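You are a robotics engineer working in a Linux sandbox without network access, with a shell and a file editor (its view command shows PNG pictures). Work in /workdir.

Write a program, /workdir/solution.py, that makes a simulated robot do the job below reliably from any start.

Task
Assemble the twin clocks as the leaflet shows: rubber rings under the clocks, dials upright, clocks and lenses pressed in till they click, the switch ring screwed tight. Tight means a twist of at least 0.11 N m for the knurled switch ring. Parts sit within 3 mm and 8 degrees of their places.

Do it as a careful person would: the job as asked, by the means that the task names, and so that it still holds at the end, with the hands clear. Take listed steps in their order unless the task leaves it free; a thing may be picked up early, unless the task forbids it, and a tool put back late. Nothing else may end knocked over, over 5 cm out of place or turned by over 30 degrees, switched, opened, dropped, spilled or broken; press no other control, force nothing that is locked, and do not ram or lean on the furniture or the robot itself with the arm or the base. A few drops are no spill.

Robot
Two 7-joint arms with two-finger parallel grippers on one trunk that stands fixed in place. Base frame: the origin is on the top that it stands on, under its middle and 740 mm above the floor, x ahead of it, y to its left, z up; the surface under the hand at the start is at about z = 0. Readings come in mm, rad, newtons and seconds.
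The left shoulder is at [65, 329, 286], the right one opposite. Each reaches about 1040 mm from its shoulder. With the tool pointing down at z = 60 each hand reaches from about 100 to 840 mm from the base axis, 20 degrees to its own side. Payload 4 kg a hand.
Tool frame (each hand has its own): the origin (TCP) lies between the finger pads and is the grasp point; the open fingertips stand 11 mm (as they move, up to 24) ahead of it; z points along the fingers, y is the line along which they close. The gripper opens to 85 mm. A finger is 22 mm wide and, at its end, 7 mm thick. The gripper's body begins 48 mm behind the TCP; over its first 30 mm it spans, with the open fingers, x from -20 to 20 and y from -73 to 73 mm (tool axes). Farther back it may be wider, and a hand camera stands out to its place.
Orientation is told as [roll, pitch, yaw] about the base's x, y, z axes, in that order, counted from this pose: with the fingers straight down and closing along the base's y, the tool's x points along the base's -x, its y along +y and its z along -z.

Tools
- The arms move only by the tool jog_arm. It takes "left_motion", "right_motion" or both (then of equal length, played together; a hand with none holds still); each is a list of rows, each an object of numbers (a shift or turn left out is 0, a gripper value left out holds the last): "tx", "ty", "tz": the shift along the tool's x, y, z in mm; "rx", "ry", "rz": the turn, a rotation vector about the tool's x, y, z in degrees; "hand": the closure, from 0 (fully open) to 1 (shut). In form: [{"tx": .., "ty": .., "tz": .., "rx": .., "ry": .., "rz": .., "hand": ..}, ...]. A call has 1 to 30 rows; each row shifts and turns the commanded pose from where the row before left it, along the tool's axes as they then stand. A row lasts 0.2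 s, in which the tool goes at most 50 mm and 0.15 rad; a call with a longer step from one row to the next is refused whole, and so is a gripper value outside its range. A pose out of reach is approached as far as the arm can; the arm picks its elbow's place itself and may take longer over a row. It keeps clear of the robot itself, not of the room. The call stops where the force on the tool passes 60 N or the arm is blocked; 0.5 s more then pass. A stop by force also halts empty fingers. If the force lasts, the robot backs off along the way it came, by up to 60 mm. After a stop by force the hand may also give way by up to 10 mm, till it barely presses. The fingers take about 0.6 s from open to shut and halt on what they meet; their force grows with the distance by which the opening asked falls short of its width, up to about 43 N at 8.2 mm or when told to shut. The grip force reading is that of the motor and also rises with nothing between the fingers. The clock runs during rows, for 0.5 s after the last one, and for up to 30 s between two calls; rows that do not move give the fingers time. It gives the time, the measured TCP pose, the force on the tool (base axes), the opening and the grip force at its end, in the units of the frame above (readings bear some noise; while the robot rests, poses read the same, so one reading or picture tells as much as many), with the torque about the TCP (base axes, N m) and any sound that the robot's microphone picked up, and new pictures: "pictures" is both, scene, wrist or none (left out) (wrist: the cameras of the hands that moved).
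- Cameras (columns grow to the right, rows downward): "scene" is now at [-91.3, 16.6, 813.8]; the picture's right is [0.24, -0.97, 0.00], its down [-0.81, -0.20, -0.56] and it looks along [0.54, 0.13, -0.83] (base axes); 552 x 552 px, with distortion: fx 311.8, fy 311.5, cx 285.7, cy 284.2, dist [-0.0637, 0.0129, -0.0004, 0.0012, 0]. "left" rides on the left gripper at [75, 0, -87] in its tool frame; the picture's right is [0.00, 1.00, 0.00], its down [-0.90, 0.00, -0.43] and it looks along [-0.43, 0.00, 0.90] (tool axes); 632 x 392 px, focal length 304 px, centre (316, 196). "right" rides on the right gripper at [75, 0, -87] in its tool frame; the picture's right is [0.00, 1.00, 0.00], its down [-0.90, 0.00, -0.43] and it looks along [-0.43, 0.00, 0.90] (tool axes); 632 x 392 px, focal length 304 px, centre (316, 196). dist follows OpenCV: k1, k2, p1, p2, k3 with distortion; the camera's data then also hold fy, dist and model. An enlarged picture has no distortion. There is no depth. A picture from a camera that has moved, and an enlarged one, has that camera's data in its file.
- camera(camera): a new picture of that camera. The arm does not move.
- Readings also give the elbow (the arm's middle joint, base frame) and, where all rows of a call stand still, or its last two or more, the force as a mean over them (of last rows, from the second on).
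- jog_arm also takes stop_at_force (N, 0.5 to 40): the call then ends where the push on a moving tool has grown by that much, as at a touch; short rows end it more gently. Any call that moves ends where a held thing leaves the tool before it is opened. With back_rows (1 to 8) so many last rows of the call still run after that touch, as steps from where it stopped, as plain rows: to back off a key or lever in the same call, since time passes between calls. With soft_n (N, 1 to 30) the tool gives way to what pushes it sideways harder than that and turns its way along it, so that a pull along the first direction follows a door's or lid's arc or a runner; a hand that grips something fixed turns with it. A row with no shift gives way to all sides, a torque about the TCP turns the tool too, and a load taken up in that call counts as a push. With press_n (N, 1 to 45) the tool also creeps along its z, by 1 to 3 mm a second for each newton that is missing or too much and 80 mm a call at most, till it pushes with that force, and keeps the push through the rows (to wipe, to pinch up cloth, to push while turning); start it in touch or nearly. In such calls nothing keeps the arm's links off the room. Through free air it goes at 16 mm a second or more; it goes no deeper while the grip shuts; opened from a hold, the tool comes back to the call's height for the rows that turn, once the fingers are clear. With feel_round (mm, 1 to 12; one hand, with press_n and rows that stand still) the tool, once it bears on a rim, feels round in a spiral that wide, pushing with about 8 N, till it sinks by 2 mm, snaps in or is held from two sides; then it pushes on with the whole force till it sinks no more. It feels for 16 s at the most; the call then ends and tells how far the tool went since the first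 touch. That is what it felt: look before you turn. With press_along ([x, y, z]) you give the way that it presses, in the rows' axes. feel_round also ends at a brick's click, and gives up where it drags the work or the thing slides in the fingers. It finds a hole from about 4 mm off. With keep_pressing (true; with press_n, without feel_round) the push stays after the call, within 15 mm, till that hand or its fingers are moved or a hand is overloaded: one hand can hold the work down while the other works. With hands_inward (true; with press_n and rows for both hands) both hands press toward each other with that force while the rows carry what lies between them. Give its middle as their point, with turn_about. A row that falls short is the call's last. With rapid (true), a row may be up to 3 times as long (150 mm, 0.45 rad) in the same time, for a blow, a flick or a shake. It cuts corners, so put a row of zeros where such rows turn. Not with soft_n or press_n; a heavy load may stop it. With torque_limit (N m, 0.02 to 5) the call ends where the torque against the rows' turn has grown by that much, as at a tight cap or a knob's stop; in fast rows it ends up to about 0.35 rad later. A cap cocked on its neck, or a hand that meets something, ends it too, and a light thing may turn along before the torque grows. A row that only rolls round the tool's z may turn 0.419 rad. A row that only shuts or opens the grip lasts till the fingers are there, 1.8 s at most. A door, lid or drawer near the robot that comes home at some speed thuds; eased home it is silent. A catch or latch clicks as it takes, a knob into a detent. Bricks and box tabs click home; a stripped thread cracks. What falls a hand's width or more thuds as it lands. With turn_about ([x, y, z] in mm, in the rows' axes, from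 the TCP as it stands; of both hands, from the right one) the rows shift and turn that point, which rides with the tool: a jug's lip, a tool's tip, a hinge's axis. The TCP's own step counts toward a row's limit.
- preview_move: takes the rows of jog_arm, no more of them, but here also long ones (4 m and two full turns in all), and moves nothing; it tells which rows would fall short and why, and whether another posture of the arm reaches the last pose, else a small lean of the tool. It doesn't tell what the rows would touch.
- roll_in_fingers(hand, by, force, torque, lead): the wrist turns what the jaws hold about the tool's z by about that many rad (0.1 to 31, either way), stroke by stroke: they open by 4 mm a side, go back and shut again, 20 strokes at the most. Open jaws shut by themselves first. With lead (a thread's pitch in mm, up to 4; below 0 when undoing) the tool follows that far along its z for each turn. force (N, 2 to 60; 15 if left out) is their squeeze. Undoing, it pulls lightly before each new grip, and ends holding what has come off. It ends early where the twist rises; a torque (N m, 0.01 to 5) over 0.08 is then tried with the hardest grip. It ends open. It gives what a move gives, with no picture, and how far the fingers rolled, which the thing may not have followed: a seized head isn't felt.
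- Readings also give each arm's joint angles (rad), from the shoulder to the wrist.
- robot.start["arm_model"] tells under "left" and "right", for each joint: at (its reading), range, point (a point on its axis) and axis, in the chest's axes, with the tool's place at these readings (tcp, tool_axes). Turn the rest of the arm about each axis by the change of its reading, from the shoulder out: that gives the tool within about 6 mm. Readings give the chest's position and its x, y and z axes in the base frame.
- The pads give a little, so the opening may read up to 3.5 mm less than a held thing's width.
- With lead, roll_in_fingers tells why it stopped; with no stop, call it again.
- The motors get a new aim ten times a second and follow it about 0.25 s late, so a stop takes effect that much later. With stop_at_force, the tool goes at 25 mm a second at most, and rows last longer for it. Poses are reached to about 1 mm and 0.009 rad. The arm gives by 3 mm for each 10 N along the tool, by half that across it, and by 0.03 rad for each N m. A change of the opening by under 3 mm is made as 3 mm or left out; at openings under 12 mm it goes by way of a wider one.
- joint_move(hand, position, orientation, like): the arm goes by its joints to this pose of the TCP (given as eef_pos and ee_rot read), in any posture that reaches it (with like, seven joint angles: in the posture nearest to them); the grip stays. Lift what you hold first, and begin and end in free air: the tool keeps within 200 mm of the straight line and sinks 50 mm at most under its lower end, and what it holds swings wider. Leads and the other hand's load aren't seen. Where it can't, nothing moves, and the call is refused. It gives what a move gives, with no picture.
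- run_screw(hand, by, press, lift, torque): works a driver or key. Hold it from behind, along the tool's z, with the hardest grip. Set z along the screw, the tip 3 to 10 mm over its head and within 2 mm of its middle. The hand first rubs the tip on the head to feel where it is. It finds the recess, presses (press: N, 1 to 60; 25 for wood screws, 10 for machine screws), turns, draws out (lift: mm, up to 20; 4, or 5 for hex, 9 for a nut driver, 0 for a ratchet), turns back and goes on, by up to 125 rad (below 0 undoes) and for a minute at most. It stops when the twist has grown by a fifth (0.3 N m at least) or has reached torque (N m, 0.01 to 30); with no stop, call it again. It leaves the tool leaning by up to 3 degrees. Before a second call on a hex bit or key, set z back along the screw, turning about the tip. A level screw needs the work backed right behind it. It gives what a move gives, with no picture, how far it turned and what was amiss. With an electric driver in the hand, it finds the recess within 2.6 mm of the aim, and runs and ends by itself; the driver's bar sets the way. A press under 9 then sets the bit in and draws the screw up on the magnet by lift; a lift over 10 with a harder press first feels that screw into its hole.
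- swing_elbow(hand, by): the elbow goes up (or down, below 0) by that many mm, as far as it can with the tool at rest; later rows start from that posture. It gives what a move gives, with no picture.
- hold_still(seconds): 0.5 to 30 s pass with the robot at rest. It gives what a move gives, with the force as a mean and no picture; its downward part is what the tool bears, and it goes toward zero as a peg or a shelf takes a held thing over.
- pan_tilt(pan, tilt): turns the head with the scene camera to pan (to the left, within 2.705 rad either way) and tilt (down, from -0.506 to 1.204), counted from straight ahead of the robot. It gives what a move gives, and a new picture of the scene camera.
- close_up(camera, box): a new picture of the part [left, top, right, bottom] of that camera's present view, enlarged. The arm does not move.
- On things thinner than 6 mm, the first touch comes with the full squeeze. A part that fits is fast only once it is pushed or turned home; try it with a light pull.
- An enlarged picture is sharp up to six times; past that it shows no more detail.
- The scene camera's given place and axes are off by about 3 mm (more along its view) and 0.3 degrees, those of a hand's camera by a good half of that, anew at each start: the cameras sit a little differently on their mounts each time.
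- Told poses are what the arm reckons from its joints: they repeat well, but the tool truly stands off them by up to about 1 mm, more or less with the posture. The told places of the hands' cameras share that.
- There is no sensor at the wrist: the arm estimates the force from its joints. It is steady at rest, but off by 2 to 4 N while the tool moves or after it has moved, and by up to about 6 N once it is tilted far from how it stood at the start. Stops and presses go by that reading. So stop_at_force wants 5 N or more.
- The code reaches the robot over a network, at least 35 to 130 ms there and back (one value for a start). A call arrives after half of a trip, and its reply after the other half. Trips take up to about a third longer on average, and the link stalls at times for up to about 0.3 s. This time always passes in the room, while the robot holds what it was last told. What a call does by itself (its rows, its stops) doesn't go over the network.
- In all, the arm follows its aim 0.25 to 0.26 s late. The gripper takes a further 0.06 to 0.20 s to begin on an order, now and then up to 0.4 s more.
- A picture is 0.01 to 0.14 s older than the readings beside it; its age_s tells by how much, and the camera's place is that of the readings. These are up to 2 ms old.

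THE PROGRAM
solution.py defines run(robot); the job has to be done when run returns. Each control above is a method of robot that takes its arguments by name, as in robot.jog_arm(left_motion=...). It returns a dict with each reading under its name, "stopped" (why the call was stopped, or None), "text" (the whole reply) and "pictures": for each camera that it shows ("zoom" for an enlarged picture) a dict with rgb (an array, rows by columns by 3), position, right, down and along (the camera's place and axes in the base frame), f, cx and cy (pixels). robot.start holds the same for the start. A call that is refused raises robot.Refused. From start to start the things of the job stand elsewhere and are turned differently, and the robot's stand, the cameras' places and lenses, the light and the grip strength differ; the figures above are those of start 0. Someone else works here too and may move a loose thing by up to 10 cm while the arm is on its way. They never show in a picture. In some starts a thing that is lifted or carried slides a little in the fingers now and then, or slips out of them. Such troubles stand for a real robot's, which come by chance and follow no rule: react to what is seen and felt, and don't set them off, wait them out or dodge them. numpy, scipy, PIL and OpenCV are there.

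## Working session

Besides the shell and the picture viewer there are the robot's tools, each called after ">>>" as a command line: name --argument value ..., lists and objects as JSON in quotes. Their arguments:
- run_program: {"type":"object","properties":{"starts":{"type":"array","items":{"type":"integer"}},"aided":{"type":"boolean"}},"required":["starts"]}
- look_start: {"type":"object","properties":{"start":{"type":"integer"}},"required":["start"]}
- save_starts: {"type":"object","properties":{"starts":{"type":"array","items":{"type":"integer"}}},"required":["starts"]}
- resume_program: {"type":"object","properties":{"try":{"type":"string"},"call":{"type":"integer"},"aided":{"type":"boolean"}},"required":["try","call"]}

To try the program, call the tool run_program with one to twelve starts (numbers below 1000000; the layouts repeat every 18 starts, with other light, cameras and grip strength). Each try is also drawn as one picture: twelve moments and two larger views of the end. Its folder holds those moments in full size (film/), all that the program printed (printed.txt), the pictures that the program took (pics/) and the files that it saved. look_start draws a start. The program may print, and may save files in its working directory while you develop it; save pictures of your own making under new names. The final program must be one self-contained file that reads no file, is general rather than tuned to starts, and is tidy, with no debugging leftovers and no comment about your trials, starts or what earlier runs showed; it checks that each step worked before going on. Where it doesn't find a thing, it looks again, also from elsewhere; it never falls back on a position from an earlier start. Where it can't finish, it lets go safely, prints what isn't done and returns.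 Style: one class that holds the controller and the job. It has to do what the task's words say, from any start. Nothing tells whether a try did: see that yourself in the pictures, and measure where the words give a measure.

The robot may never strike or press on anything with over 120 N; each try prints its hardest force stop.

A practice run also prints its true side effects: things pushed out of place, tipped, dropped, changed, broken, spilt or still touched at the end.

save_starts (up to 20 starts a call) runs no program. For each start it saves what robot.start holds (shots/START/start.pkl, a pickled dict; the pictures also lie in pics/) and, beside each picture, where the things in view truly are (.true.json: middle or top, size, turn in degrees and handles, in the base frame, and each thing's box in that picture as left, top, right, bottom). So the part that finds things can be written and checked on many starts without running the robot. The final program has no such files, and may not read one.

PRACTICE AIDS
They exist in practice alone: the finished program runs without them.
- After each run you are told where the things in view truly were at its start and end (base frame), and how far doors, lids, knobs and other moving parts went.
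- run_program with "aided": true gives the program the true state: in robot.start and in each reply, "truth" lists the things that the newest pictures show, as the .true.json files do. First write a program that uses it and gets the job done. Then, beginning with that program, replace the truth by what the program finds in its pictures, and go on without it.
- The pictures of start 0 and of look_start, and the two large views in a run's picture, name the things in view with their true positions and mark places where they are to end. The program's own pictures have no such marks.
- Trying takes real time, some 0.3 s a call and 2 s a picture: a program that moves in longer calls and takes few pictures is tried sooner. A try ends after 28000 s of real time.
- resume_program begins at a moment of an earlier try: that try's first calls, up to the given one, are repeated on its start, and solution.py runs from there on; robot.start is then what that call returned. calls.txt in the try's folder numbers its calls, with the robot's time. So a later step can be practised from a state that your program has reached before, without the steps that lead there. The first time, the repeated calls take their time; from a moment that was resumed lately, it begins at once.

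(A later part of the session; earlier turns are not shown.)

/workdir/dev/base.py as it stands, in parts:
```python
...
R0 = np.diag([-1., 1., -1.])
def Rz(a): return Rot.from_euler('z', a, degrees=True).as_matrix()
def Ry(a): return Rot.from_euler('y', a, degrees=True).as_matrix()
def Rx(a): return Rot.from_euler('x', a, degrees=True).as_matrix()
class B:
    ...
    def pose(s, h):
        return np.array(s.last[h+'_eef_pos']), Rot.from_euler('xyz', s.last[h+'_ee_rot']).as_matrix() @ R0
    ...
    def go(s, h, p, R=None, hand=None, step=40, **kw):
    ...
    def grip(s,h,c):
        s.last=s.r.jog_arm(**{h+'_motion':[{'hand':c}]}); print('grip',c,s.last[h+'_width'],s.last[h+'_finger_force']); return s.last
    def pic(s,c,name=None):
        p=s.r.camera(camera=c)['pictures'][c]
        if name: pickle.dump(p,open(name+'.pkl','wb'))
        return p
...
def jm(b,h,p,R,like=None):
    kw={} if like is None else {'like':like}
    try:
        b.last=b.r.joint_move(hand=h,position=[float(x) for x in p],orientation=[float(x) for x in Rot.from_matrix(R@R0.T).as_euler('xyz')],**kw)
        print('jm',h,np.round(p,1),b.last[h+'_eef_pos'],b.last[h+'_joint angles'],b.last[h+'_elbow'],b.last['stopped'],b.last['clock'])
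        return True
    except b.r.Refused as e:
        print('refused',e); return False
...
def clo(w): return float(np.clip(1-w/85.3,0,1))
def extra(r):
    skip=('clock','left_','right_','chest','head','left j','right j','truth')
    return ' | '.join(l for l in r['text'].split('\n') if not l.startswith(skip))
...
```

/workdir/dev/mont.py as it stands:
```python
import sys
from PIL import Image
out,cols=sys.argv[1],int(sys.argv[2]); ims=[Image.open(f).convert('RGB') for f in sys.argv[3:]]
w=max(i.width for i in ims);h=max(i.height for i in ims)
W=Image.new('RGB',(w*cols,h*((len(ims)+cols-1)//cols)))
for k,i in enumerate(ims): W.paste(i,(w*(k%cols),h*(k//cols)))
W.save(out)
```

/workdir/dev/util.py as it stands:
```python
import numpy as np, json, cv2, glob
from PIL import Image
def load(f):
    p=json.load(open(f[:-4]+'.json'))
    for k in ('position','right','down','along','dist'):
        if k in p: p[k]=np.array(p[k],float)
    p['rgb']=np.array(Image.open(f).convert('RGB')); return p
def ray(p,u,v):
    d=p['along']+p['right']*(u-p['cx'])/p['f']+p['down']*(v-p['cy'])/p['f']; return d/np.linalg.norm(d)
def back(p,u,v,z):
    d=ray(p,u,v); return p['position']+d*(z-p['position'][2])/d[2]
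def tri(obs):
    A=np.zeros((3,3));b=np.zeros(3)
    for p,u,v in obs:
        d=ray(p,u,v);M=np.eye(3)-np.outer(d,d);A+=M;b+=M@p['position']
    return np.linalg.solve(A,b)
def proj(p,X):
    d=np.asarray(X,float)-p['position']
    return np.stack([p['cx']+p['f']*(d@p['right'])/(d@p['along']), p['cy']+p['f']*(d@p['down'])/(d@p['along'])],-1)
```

>>> resume_program --try "007_start16" --call 149 --aided true

```text
start 16: the program ran to its end; ended at 329 s after 13 calls; force stops 0; side effects: none; picture: runs/008_start16/film.png
truly, at the start (base frame, mm): clock housing middle [319.0, 50.0, 59.0], turned -90.0 degrees; rubber mounting ring middle [422.0, 280.0, 24.0], turned 111.0 degrees; rubber mounting ring middle [361.0, 193.0, 24.0], turned -90.0 degrees; green lamp lens middle [261.0, 240.0, 30.0], turned -90.0 degrees; orange lamp lens middle [261.0, 195.0, 30.0], turned -90.0 degrees; blue lamp lens middle [200.0, 250.0, 12.0], turned -90.0 degrees; black speedometer middle [366.0, -175.0, 42.0], turned -70.0 degrees; white rev counter middle [366.0, -95.0, 42.0], turned -115.0 degrees; knurled switch ring middle [266.0, -130.0, 23.0], turned -90.0 degrees; clocks leaflet middle [586.0, 97.0, 133.0], turned -89.0 degrees; clock parts board middle [321.0, 50.0, 13.0], turned -90.0 degrees; water tub middle [516.0, 550.0, 28.0], turned -90.0 degrees
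truly, at the end (base frame, mm): clock housing middle [318.0, 50.0, 59.0], turned -90.0 degrees; rubber mounting ring middle [369.0, 0.0, 100.0], turned 111.0 degrees; rubber mounting ring middle [362.0, 194.0, 24.0], turned -90.0 degrees; green lamp lens middle [302.0, 86.0, 79.0], turned -89.0 degrees; orange lamp lens middle [302.0, 50.0, 79.0], turned -88.0 degrees; blue lamp lens middle [200.0, 250.0, 12.0], turned -90.0 degrees; black speedometer middle [368.0, 100.0, 96.0], turned -89.0 degrees; white rev counter middle [368.0, 0.0, 95.0], turned -90.0 degrees; knurled switch ring middle [251.0, 50.0, 91.0], turned -89.0 degrees; yellow duster middle [359.0, -493.0, 22.0], its own corners [[418.0, -470.0, 5.0], [465.0, -534.0, 17.0], [309.0, -435.0, 43.0], [354.0, -403.0, 1.0]], 20% lying open; clock parts board middle [321.0, 50.0, 13.0], turned -90.0 degrees; water tub middle [516.0, 550.0, 28.0], turned -90.0 degrees; clocks leaflet middle [586.0, 97.0, 133.0], turned -89.0 degrees
start t 308.7 [369.1, -0.9, 163.2] [-0.007, 0.005, -1.576] F [1.3, 0.6, -1.0] M [0.09, 0.2, 0.05] w 56.1 41.6 :: 
down t 309.7 [369.1, -0.7, 153.0] [-0.007, 0.004, -1.576] F [1.4, 0.5, -1.1] M [0.15, 0.22, -0.02] w 56.1 41.8 :: 
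down t 310.8 [369.1, -0.3, 143.2] [-0.007, 0.005, -1.576] F [0.0, 0.3, -1.3] M [0.31, 0.04, 0.28] w 56.1 41.0 :: 
down t 311.8 [368.9, -0.3, 133.2] [-0.007, 0.004, -1.576] F [0.5, 1.0, -0.1] M [0.12, -0.06, 0.14] w 56.1 41.1 :: 
press 12 t 314.4 [368.8, 0.8, 128.9] [-0.003, 0.005, -1.574] F [-1.9, -0.3, 10.2] M [-0.09, -0.04, 0.0] w 56.1 41.7 :: 
press 20 t 317.1 [369.0, 1.0, 128.7] [-0.003, 0.007, -1.574] F [-3.6, -2.2, 18.3] M [-0.08, 0.04, 0.0] w 56.1 41.5 :: 
press 28 t 319.8 [368.4, 0.6, 127.7] [-0.003, 0.009, -1.574] F [-5.5, -4.6, 26.3] M [-0.12, 0.13, -0.06] w 56.1 41.9 :: heard: snap
press 36 t 322.4 [368.4, 1.3, 124.2] [0.005, 0.009, -1.574] F [-7.7, -5.5, 34.1] M [0.04, 0.1, 0.07] w 56.1 42.1 :: 
TRUTH [('white rev counter', [368.0, 0.0, 95.0], -90.0, 0)]
pull t 323.6 [368.4, 1.3, 124.3] [0.005, 0.011, -1.573] F [-0.4, 1.7, 1.6] M [0.1, -0.2, 0.14] w 56.1 41.8 :: stopped in row 2 (right hand): the force on the tool changed by as much as was asked; the commanded pose now lies on the row's line, as far along as the tool got
grip 0.17936694021101995 69.9 0.1
open t 324.7 [369.0, -0.4, 124.2] [-0.004, 0.001, -1.574] F [0.9, 0.0, 1.0] M [0.16, 0.05, 0.15] w 69.9 0.1 :: 
right go [369.   -0.4 200. ] -> [368.2  -0.8 199.7] err deg [ 0.11 -0.   -0.  ] F [0.7, -0.5, -0.1] w 69.9 q [0.773, 0.442, -0.056, 1.655, 0.023, 1.047, 0.731]
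right go [ 330. -250.  250.] -> [ 330.8 -249.8  250.3] err deg [-0.11  0.    0.  ] F [1.2, 2.2, 0.6] w 69.9 q [0.353, 0.01, 0.073, 2.046, -0.003, 1.089, 1.29]
```

```bash
cd /workdir; R=$(ls -d runs/* | tail -1); cp $R/pics/*zoom.png v/a.png
```

```text
(no output)
```

```bash
cd /workdir
cat > dev/e7.py <<'EOF'
def run(robot):
    b=B(robot)
    b.go('right',[350,-200,300],R0); b.go('left',[350,250,330],R0)
    # start 12 lens by the base
    L=np.array([41,271,9.])
    for h in ('right','left'):
        p0,Ra=b.pose(h)
        for az in (-90,-60,-30,0):
            for tilt in (0,15,30,45):
                for spin in (0,90,180):
                    R=Rz(az)@Ry(tilt)@Rz(spin*(1 if h=='left' else -1))@R0
                    p=L-R[:,2]*18
                    a=p-R[:,2]*150
                    rows=[]
                    for (pa,RA,pb,RB) in ((p0,Ra,a,R),(a,R,p,R)):
                        rows+=b.rows(pa,RA,pb,RB,step=200,ang=1)
                    rows[0]['hand']=0.65
                    print(h,az,tilt,spin,len(rows),robot.preview_move(**{h+'_motion':rows})['text'][-150:])
    M=np.array([330,0,250.])
    for phi,sa,sb in [(90,0,180),(90,0,0),(180,0,0)]:
        # left comes from +y, right from -y ; closing axes along x
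        RL=Rx(-phi/2)@Rz(90+sa)@R0; RR=Rx(phi/2)@Rz(-90-sb)@R0
        print('phi',phi,sa,sb,RL[:,2],RL[:,0],RR[:,2],RR[:,0])
        jm(b,'left',M-RL[:,2]*120,RL); jm(b,'right',M-RR[:,2]*120,RR)
        b.grip('left',clo(12)); b.grip('right',clo(30))
        b.go('left',M-RL[:,2]*24,RL); print(extra(b.last))
        for d in (80,60,50,42):
            b.go('right',M-RR[:,2]*d,RR); print(extra(b.last))
        b.pic('right'); b.pic('scene')
        b.go('right',M-RR[:,2]*120,RR); b.go('left',M-RL[:,2]*120,RL)
EOF
cat dev/base.py dev/e7.py > solution.py
```

```text
(no output)
```

>>> run_program --starts '[12]' --aided true

```text
start 12: the program ran to its end; ended at 65 s after 137 calls; force stops 0; side effects: none; picture: runs/009_start12/film.png
truly, at the start (base frame, mm): clock housing middle [269.0, 50.0, 59.0], turned -90.0 degrees; rubber mounting ring middle [311.0, 285.0, 24.0], turned -90.0 degrees; rubber mounting ring middle [357.0, 198.0, 24.0], turned -106.0 degrees; green lamp lens middle [253.0, 232.0, 30.0], turned -126.0 degrees; orange lamp lens middle [41.0, 271.0, 9.0], turned -124.0 degrees; blue lamp lens middle [131.0, 284.0, 12.0], turned 42.0 degrees; black speedometer middle [271.0, -198.0, 42.0], turned -69.0 degrees; white rev counter middle [316.0, -95.0, 42.0], turned -115.0 degrees; knurled switch ring middle [216.0, -130.0, 23.0], turned -90.0 degrees; clocks leaflet middle [546.0, 42.0, 133.0], turned -85.0 degrees; clock parts board middle [271.0, 50.0, 13.0], turned -90.0 degrees
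truly, at the end (base frame, mm): clock housing middle [269.0, 50.0, 59.0], turned -90.0 degrees; rubber mounting ring middle [311.0, 285.0, 24.0], turned -90.0 degrees; rubber mounting ring middle [357.0, 198.0, 24.0], turned -106.0 degrees; green lamp lens middle [253.0, 232.0, 30.0], turned -126.0 degrees; orange lamp lens middle [41.0, 271.0, 9.0], turned -124.0 degrees; blue lamp lens middle [131.0, 284.0, 12.0], turned 42.0 degrees; black speedometer middle [271.0, -198.0, 42.0], turned -69.0 degrees; white rev counter middle [316.0, -95.0, 42.0], turned -115.0 degrees; knurled switch ring middle [216.0, -130.0, 23.0], turned -90.0 degrees; clock parts board middle [271.0, 50.0, 13.0], turned -90.0 degrees; clocks leaflet middle [546.0, 42.0, 133.0], turned -85.0 degrees; yellow duster middle [309.0, -493.0, 22.0], its own corners [[368.0, -470.0, 5.0], [415.0, -534.0, 17.0], [259.0, -435.0, 43.0], [304.0, -403.0, 1.0]], 20% lying open
489]

right go [330.  -35.4 285.4] -> [330.5 -35.9 285. ] err deg [-0.19 -0.08 -0.38] F [1.3, -1.1, -1.7] w 30.4 q [2.267, -0.785, 1.326, 2.201, 0.454, 0.548, 0.478]

right go [330.  -29.7 279.7] -> [330.5 -29.3 280.2] err deg [0.38 0.   0.1 ] F [1.7, -1.6, -1.7] w 30.4 q [2.297, -0.791, 1.358, 2.206, 0.463, 0.52, 0.482]

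right go [330.  -84.9 334.9] -> [329.6 -84.6 334.8] err deg [-0.08 -0.2   0.02] F [1.9, -0.8, -2.8] w 30.4 q [2.087, -0.857, 1.11, 2.114, 0.394, 0.799, 0.511]
left go [330.   84.9 334.9] -> [330.4  84.7 334.7] err deg [-0.03 -0.08  0.32] F [-1.0, -1.3, 0.3] w 11.6 q [0.59, -0.026, 0.489, 2.103, -0.867, 1.143, 1.878]
phi 180 0 0 [ 0.00000000e+00 -1.00000000e+00 -2.22044605e-16] [-2.22044605e-16 -2.22044605e-16  1.00000000e+00] [ 0.00000000e+00  1.00000000e+00 -2.22044605e-16] [-2.22044605e-16  2.22044605e-16  1.00000000e+00]
jm left [330. 120. 250.] [329.7, 119.8, 249.9] [1.948, -1.473, 1.899, 2.407, -0.49, 0.454, 2.292] [227.0, 714.2, 332.9] None 50.8
jm right [ 330. -120.  250.] [330.2, -120.3, 249.8] [1.946, -1.466, 1.899, 2.409, -0.497, 0.454, 2.299] [226.0, -714.1, 335.9] None 56.8
grip 0.8593200468933178 11.6 0.1
grip 0.6483001172332943 30.4 0.1
left go [330.  24. 250.] -> [329.9  24.  250.2] err deg [-0.1  -0.03  0.01] F [-1.8, -2.0, 2.2] w 11.6 q [2.248, -1.7, 1.71, 2.468, -0.546, -0.017, 2.307]

right go [330. -80. 250.] -> [329.1 -79.9 249.7] err deg [0.01 0.   0.22] F [3.9, -3.9, -1.1] w 30.4 q [2.065, -1.555, 1.826, 2.445, -0.538, 0.258, 2.313]

right go [330. -60. 250.] -> [329.9 -59.4 250.5] err deg [ 0.01  0.01 -0.24] F [4.3, -3.5, -1.5] w 30.4 q [2.128, -1.611, 1.778, 2.463, -0.552, 0.143, 2.316]

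right go [330. -50. 250.] -> [330.2 -50.2 249.4] err deg [ 0.01  0.01 -0.3 ] F [4.7, -3.4, -1.8] w 30.4 q [2.159, -1.635, 1.761, 2.464, -0.552, 0.098, 2.316]

right go [330. -42. 250.] -> [330.3 -41.9 250.2] err deg [0.01 0.01 0.27] F [4.3, -3.7, -2.1] w 30.4 q [2.189, -1.644, 1.749, 2.459, -0.553, 0.079, 2.311]

right go [ 330. -120.  250.] -> [ 330.2 -120.3  250. ] err deg [ 0.01  0.01 -0.01] F [2.8, -1.7, -2.0] w 30.4 q [1.948, -1.461, 1.902, 2.409, -0.508, 0.457, 2.311]
left go [330. 120. 250.] -> [329.9 120.2 249.9] err deg [ 0.01 -0.01  0.19] F [-3.4, -2.0, -0.8] w 11.6 q [1.948, -1.459, 1.913, 2.414, -0.536, 0.456, 2.342]
```

```bash
cd /workdir; R=$(ls -d runs/* | tail -1); grep -E "^(right|left) (-|0)" $R/printed.txt | sed -e 's/(1 is at the shoulder)//g; s/hand would fall short//; s/another posture of the arm reaches the last pose/OTHER/; s/no clear posture reaches the last pose from here/NONE/' | cut -c1-150 | awk 'NR<=48 || $3>=30'; grep -vE "^(right|left) (-|0)" $R/printed.txt | cut -c1-220
```

```text
right -90 0 0 4 ould fall short: row 3, 4 (row 3: the arm would meet the other arm; short by 106.0 mm and 0.297 rad; NONE)
right -90 0 90 5 would fall short: row 4, 5 (row 4: the arm would meet the other arm; short by 82.0 mm and 0.436 rad; NONE)
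right -90 0 180 4 by 62.0 mm and 0.175 rad; NONE; it does with the tool turned by [0.524, 0.0, 0.0] rad about the base axes)
right -90 15 0 4 by 28.0 mm and 0.087 rad; NONE; it does with the tool turned by [0.524, 0.0, 0.0] rad about the base axes)
right -90 15 90 5 would fall short: row 4, 5 (row 4: the arm would meet the other arm; short by 20.0 mm and 0.122 rad; NONE)
right -90 15 180 4 t by 72.0 mm and 0.0 rad; NONE; it does with the tool turned by [0.262, 0.0, 0.0] rad about the base axes)
right -90 30 0 4  31.0 mm and 0.0 rad; NONE; it does with the tool turned by [0.192, 0.157, 0.087] rad about the base axes)
right -90 30 90 5 d would fall short: row 5 (row 5: the arm would meet the robot's body; short by 61.0 mm and 0.0 rad; NONE)
right -90 30 180 4 every row is in reach
right -90 45 0 4 every row is in reach
right -90 45 90 5 d would fall short: row 5 (row 5: the arm would meet the robot's body; short by 30.0 mm and 0.0 rad; NONE)
right -90 45 180 4 uld fall short: row 3, 4 (row 3: the arm would meet the robot's body; short by 5.0 mm and 0.017 rad; OTHER)
right -60 0 0 4 would fall short: row 3, 4 (row 3: the arm would meet the other arm; short by 98.0 mm and 0.175 rad; NONE)
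right -60 0 90 4 would fall short: row 3, 4 (row 3: the arm would meet the other arm; short by 64.0 mm and 0.279 rad; NONE)
right -60 0 180 4 would fall short: row 3, 4 (row 3: the arm would meet the other arm; short by 60.0 mm and 0.227 rad; NONE)
right -60 15 0 4 would fall short: row 3, 4 (row 3: the arm would meet the other arm; short by 29.0 mm and 0.052 rad; NONE)
right -60 15 90 4 would fall short: row 3, 4 (row 3: the arm would meet the other arm; short by 19.0 mm and 0.087 rad; NONE)
right -60 15 180 4 and would fall short: row 4 (row 4: the arm would meet the other arm; short by 114.0 mm and 0.0 rad; NONE)
right -60 30 0 4 : row 4 (row 4: the arm would meet the other arm; short by 45.0 mm and 0.0 rad; NONE)
right -60 30 90 4 d would fall short: row 4 (row 4: the arm would meet the robot's body; short by 68.0 mm and 0.0 rad; NONE)
right -60 30 180 4 d would fall short: row 4 (row 4: the arm would meet the robot's body; short by 39.0 mm and 0.0 rad; NONE)
right -60 45 0 4  22.0 mm and 0.0 rad; NONE; it does with the tool turned by [0.192, 0.419, 0.262] rad about the base axes)
right -60 45 90 4 d would fall short: row 4 (row 4: the arm would meet the robot's body; short by 35.0 mm and 0.0 rad; NONE)
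right -60 45 180 4  22.0 mm and 0.0 rad; NONE; it does with the tool turned by [0.192, 0.419, 0.262] rad about the base axes)
right -30 0 0 4 would fall short: row 3, 4 (row 3: the arm would meet the other arm; short by 64.0 mm and 0.052 rad; NONE)
right -30 0 90 4 would fall short: row 3, 4 (row 3: the arm would meet the other arm; short by 90.0 mm and 0.332 rad; NONE)
right -30 0 180 4 hort: row 3, 4 (row 3: joint 6, 7 at its end ; short by 69.0 mm and 0.314 rad; NONE)
right -30 15 0 4 would fall short: row 3, 4 (row 3: the arm would meet the other arm; short by 24.0 mm and 0.017 rad; NONE)
right -30 15 90 4 3.0 mm and 0.052 rad; NONE; it does with the tool turned by [0.489, 0.14, -0.105] rad about the base axes)
right -30 15 180 4 l short: row 3, 4 (row 3: joint 7 at its end ; short by 64.0 mm and 0.314 rad; NONE)
right -30 30 0 4 d would fall short: row 4 (row 4: the arm would meet the robot's body; short by 95.0 mm and 0.0 rad; NONE)
right -30 30 90 4 78.0 mm and 0.0 rad; NONE; it does with the tool turned by [0.227, 0.087, -0.087] rad about the base axes)
right -30 30 180 4 l short: row 3, 4 (row 3: joint 7 at its end ; short by 71.0 mm and 0.367 rad; NONE)
right -30 45 0 4 d would fall short: row 4 (row 4: the arm would meet the robot's body; short by 62.0 mm and 0.0 rad; NONE)
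right -30 45 90 4 d would fall short: row 4 (row 4: the arm would meet the robot's body; short by 35.0 mm and 0.0 rad; NONE)
right -30 45 180 4 l short: row 3, 4 (row 3: joint 7 at its end ; short by 88.0 mm and 0.471 rad; NONE)
right 0 0 0 4 d would fall short: row 3, 4 (row 3: the arm would meet the other arm; short by 83.0 mm and 0.0 rad; NONE)
right 0 0 90 4 ould fall short: row 3, 4 (row 3: the arm would meet the other arm; short by 106.0 mm and 0.297 rad; NONE)
right 0 0 180 5 would fall short: row 4, 5 (row 4: the arm would meet the other arm; short by 82.0 mm and 0.436 rad; NONE)
right 0 15 0 4 ld fall short: row 3, 4 (row 3: the arm would meet the robot's body; short by 48.0 mm and 0.017 rad; NONE)
right 0 15 90 4 would fall short: row 3, 4 (row 3: the arm would meet the other arm; short by 78.0 mm and 0.227 rad; NONE)
right 0 15 180 5 would fall short: row 4, 5 (row 4: the arm would meet the other arm; short by 61.0 mm and 0.349 rad; NONE)
right 0 30 0 4 ould fall short: row 3, 4 (row 3: the arm would meet the other arm; short by 127.0 mm and 0.122 rad; NONE)
right 0 30 90 4 .0 mm and 0.506 rad; NONE; it does with the tool turned by [0.314, 0.367, -0.192] rad about the base axes)
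right 0 30 180 5 ld fall short: row 3, 4, 5 (row 3: the arm would meet the other arm; short by 83.0 mm and 0.471 rad; NONE)
right 0 45 0 4 ould fall short: row 3, 4 (row 3: the arm would meet the other arm; short by 155.0 mm and 0.227 rad; NONE)
right 0 45 90 4 2.0 mm and 0.07 rad; NONE; it does with the tool turned by [0.122, 0.192, -0.122] rad about the base axes)
right 0 45 180 5 ld fall short: row 3, 4, 5 (row 3: the arm would meet the other arm; short by 130.0 mm and 0.75 rad; NONE)
left -90 30 0 3  33.0 mm and 0.0 rad; NONE; it does with the tool turned by [0.192, 0.157, 0.087] rad about the base axes)
left -90 30 90 3 d would fall short: row 3 (row 3: the arm would meet the robot's body; short by 61.0 mm and 0.0 rad; NONE)
left -90 30 180 3  26.0 mm and 0.0 rad; NONE; it does with the tool turned by [0.0, -0.227, -0.122] rad about the base axes)
left -90 45 0 3 every row is in reach
left -90 45 90 3 ld fall short: row 2, 3 (row 2: the arm would meet the robot's body; short by 12.0 mm and 0.017 rad; NONE)
left -90 45 180 3  would fall short: row 2 (row 2: the arm would meet the robot's body; short by 4.0 mm and 0.017 rad; OTHER)
left -60 30 0 3 d fall short: row 3 (row 3: joint 4 at its end ; short by 48.0 mm and 0.0 rad; NONE)
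left -60 30 90 3 d would fall short: row 3 (row 3: the arm would meet the robot's body; short by 66.0 mm and 0.0 rad; NONE)
left -60 30 180 4 d fall short: row 4 (row 4: joint 4 at its end ; short by 48.0 mm and 0.0 rad; NONE)
left -60 45 0 3 y 21.0 mm and 0.0 rad; NONE; it does with the tool turned by [0.087, 0.209, 0.14] rad about the base axes)
left -60 45 90 3 d would fall short: row 3 (row 3: the arm would meet the robot's body; short by 34.0 mm and 0.0 rad; NONE)
left -60 45 180 4 y 20.0 mm and 0.0 rad; NONE; it does with the tool turned by [0.087, 0.209, 0.14] rad about the base axes)
left -30 30 0 3 d would fall short: row 3 (row 3: the arm would meet the robot's body; short by 93.0 mm and 0.0 rad; NONE)
left -30 30 90 3 88.0 mm and 0.0 rad; NONE; it does with the tool turned by [0.227, 0.087, -0.087] rad about the base axes)
left -30 30 180 4 d would fall short: row 4 (row 4: the arm would meet the robot's body; short by 93.0 mm and 0.0 rad; NONE)
left -30 45 0 3 d would fall short: row 3 (row 3: the arm would meet the robot's body; short by 60.0 mm and 0.0 rad; NONE)
left -30 45 90 3 by 31.0 mm and 0.0 rad; NONE; it does with the tool turned by [0.262, 0.454, 0.0] rad about the base axes)
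left -30 45 180 4 d would fall short: row 4 (row 4: the arm would meet the robot's body; short by 60.0 mm and 0.0 rad; NONE)
left 0 30 0 3 uld fall short: row 2, 3 (row 2: the arm would meet the robot's body; short by 7.0 mm and 0.017 rad; NONE)
left 0 30 90 3 2.0 mm and 0.07 rad; NONE; it does with the tool turned by [0.314, 0.367, -0.192] rad about the base axes)
left 0 30 180 5 uld fall short: row 4, 5 (row 4: the arm would meet the robot's body; short by 5.0 mm and 0.052 rad; NONE)
left 0 45 0 3  would fall short: row 3 (row 3: the arm would meet the robot's body; short by 110.0 mm and 0.0 rad; NONE)
left 0 45 90 3  98.0 mm and 0.0 rad; NONE; it does with the tool turned by [0.14, 0.192, -0.122] rad about the base axes)
left 0 45 180 5  would fall short: row 5 (row 5: the arm would meet the robot's body; short by 110.0 mm and 0.0 rad; NONE)
right go [ 350. -200.  300.] -> [ 349.7 -200.2  299.8] err deg [ 0.29 -0.23 -0.29] F [0.1, 0.3, -1.6] w 85.2 q [-0.019, 0.058, -0.457, 1.831, 0.024, 1.253, 2.693]
left go [350. 250. 330.] -> [350.4 250.2 329.9] err deg [0.   0.11 0.  ] F [-2.1, 0.5, 0.0] w 85.2 q [1.22, -0.059, 0.916, 1.822, 0.049, 1.356, 2.826]
phi 90 0 180 [ 0.         -0.70710678 -0.70710678] [-2.22044605e-16 -7.07106781e-01  7.07106781e-01] [ 0.          0.70710678 -0.70710678] [ 2.22044605e-16 -7.07106781e-01 -7.07106781e-01]
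jm left [330.   84.9 334.9] [329.8, 84.7, 334.7] [0.641, -0.024, 0.539, 2.1, -0.862, 1.15, 1.878] [57.9, 339.0, 706.9] None 10.0
jm right [330.  -84.9 334.9] [329.7, -85.0, 334.9] [-0.108, -0.005, -0.201, 2.082, -0.874, 1.157, -1.25] [56.0, -335.2, 706.9] None 22.1
grip 0.8593200468933178 11.6 0.1
grip 0.6483001172332943 30.4 0.1
left go [330.  17. 267.] -> [330.4  17.7 266.7] err deg [0.19 0.08 0.1 ] F [-1.1, 0.2, 1.0] w 11.6 q [0.719, 0.138, 0.436, 2.203, -1.117, 0.922, 2.044]

right go [330.  -56.6 306.6] -> [329.6 -56.3 306.4] err deg [ 0.09  0.36 -0.14] F [1.9, -2.4, -2.2] w 30.4 q [-0.049, 0.054, -0.253, 2.135, -0.939, 1.014, -1.23]

right go [330.  -42.4 292.4] -> [330.4 -42.2 292.6] err deg [ 0.09 -0.16 -0.04] F [1.4, -1.9, -1.6] w 30.4 q [-0.017, 0.086, -0.281, 2.157, -0.976, 0.935, -1.208]

right go [330.  -35.4 285.4] -> [330.  -35.4 285.4] err deg [ 0.09 -0.2  -0.08] F [1.0, -2.3, -0.9] w 30.4 q [-0.002, 0.101, -0.293, 2.168, -0.997, 0.899, -1.196]

right go [330.  -29.7 279.7] -> [329.8 -29.5 279.6] err deg [ 0.09  0.36 -0.02] F [0.9, -2.4, -1.2] w 30.4 q [0.012, 0.12, -0.302, 2.171, -1.007, 0.874, -1.196]

right go [330.  -84.9 334.9] -> [330.8 -85.6 334.8] err deg [ 0.09 -0.2  -0.31] F [0.9, -0.4, -3.0] w 30.4 q [-0.108, -0.005, -0.195, 2.086, -0.881, 1.155, -1.246]
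left go [330.   84.9 334.9] -> [329.6  85.5 335.1] err deg [-0.09 -0.2  -0.01] F [-0.7, -0.9, 0.1] w 11.6 q [0.613, -0.028, 0.515, 2.105, -0.866, 1.147, 1.885]
phi 90 0 0 [ 0.         -0.70710678 -0.70710678] [-2.22044605e-16 -7.07106781e-01  7.07106781e-01] [ 0.          0.70710678 -0.70710678] [-2.22044605e-16  7.07106781e-01  7.07106781e-01]
jm left [330.   84.9 334.9] [329.6, 84.5, 334.9] [0.614, -0.026, 0.513, 2.101, -0.866, 1.148, 1.883] [56.9, 339.9, 706.8] None 32.1
jm right [330.  -84.9 334.9] [330.4, -85.1, 334.8] [2.089, -0.857, 1.119, 2.108, 0.387, 0.805, 0.518] [224.2, -599.1, 564.9] None 38.4
grip 0.8593200468933178 11.6 0.1
grip 0.6483001172332943 30.4 0.1
left go [330.  17. 267.] -> [330.   17.8 266.2] err deg [ 0.08  0.08 -0.01] F [-1.5, 0.6, 3.6] w 11.6 q [0.695, 0.138, 0.408, 2.206, -1.119, 0.916, 2.049]

right go [330.  -56.6 306.6] -> [329.2 -56.6 306.4] err deg [0.32 0.   0.22] F [0.7, -0.4, -1.6] w 30.4 q [2.182, -0.826, 1.227, 2.171, 0.426, 0.654, 0.503]

right go [330.  -42.4 292.4] -> [329.9 -41.8 292.7] err deg [-0.08 -0.    0.22] F [1.6, -1.5, -2.0] w 30.4 q [2.244, -0.799, 1.293, 2.185, 0.443, 0.592, 0.489]

right go [330.  -35.4 285.4] -> [330.5 -35.9 285. ] err deg [-0.19 -0.08 -0.38] F [1.3, -1.1, -1.7] w 30.4 q [2.267, -0.785, 1.326, 2.201, 0.454, 0.548, 0.478]

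right go [330.  -29.7 279.7] -> [330.5 -29.3 280.2] err deg [0.38 0.   0.1 ] F [1.7, -1.6, -1.7] w 30.4 q [2.297, -0.791, 1.358, 2.206, 0.463, 0.52, 0.482]

right go [330.  -84.9 334.9] -> [329.6 -84.6 334.8] err deg [-0.08 -0.2   0.02] F [1.9, -0.8, -2.8] w 30.4 q [2.087, -0.857, 1.11, 2.114, 0.394, 0.799, 0.511]
left go [330.   84.9 334.9] -> [330.4  84.7 334.7] err deg [-0.03 -0.08  0.32] F [-1.0, -1.3, 0.3] w 11.6 q [0.59, -0.026, 0.489, 2.103, -0.867, 1.143, 1.878]
phi 180 0 0 [ 0.00000000e+00 -1.00000000e+00 -2.22044605e-16] [-2.22044605e-16 -2.22044605e-16  1.00000000e+00] [ 0.00000000e+00  1.00000000e+00 -2.22044605e-16] [-2.22044605e-16  2.22044605e-16  1.00000000e+00]
jm left [330. 120. 250.] [329.7, 119.8, 249.9] [1.948, -1.473, 1.899, 2.407, -0.49, 0.454, 2.292] [227.0, 714.2, 332.9] None 50.8
jm right [ 330. -120.  250.] [330.2, -120.3, 249.8] [1.946, -1.466, 1.899, 2.409, -0.497, 0.454, 2.299] [226.0, -714.1, 335.9] None 56.8
grip 0.8593200468933178 11.6 0.1
grip 0.6483001172332943 30.4 0.1
left go [330.  24. 250.] -> [329.9  24.  250.2] err deg [-0.1  -0.03  0.01] F [-1.8, -2.0, 2.2] w 11.6 q [2.248, -1.7, 1.71, 2.468, -0.546, -0.017, 2.307]

right go [330. -80. 250.] -> [329.1 -79.9 249.7] err deg [0.01 0.   0.22] F [3.9, -3.9, -1.1] w 30.4 q [2.065, -1.555, 1.826, 2.445, -0.538, 0.258, 2.313]

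right go [330. -60. 250.] -> [329.9 -59.4 250.5] err deg [ 0.01  0.01 -0.24] F [4.3, -3.5, -1.5] w 30.4 q [2.128, -1.611, 1.778, 2.463, -0.552, 0.143, 2.316]

right go [330. -50. 250.] -> [330.2 -50.2 249.4] err deg [ 0.01  0.01 -0.3 ] F [4.7, -3.4, -1.8] w 30.4 q [2.159, -1.635, 1.761, 2.464, -0.552, 0.098, 2.316]

right go [330. -42. 250.] -> [330.3 -41.9 250.2] err deg [0.01 0.01 0.27] F [4.3, -3.7, -2.1] w 30.4 q [2.189, -1.644, 1.749, 2.459, -0.553, 0.079, 2.311]

right go [ 330. -120.  250.] -> [ 330.2 -120.3  250. ] err deg [ 0.01  0.01 -0.01] F [2.8, -1.7, -2.0] w 30.4 q [1.948, -1.461, 1.902, 2.409, -0.508, 0.457, 2.311]
left go [330. 120. 250.] -> [329.9 120.2 249.9] err deg [ 0.01 -0.01  0.19] F [-3.4, -2.0, -0.8] w 11.6 q [1.948, -1.459, 1.913, 2.414, -0.536, 0.456, 2.342]
```

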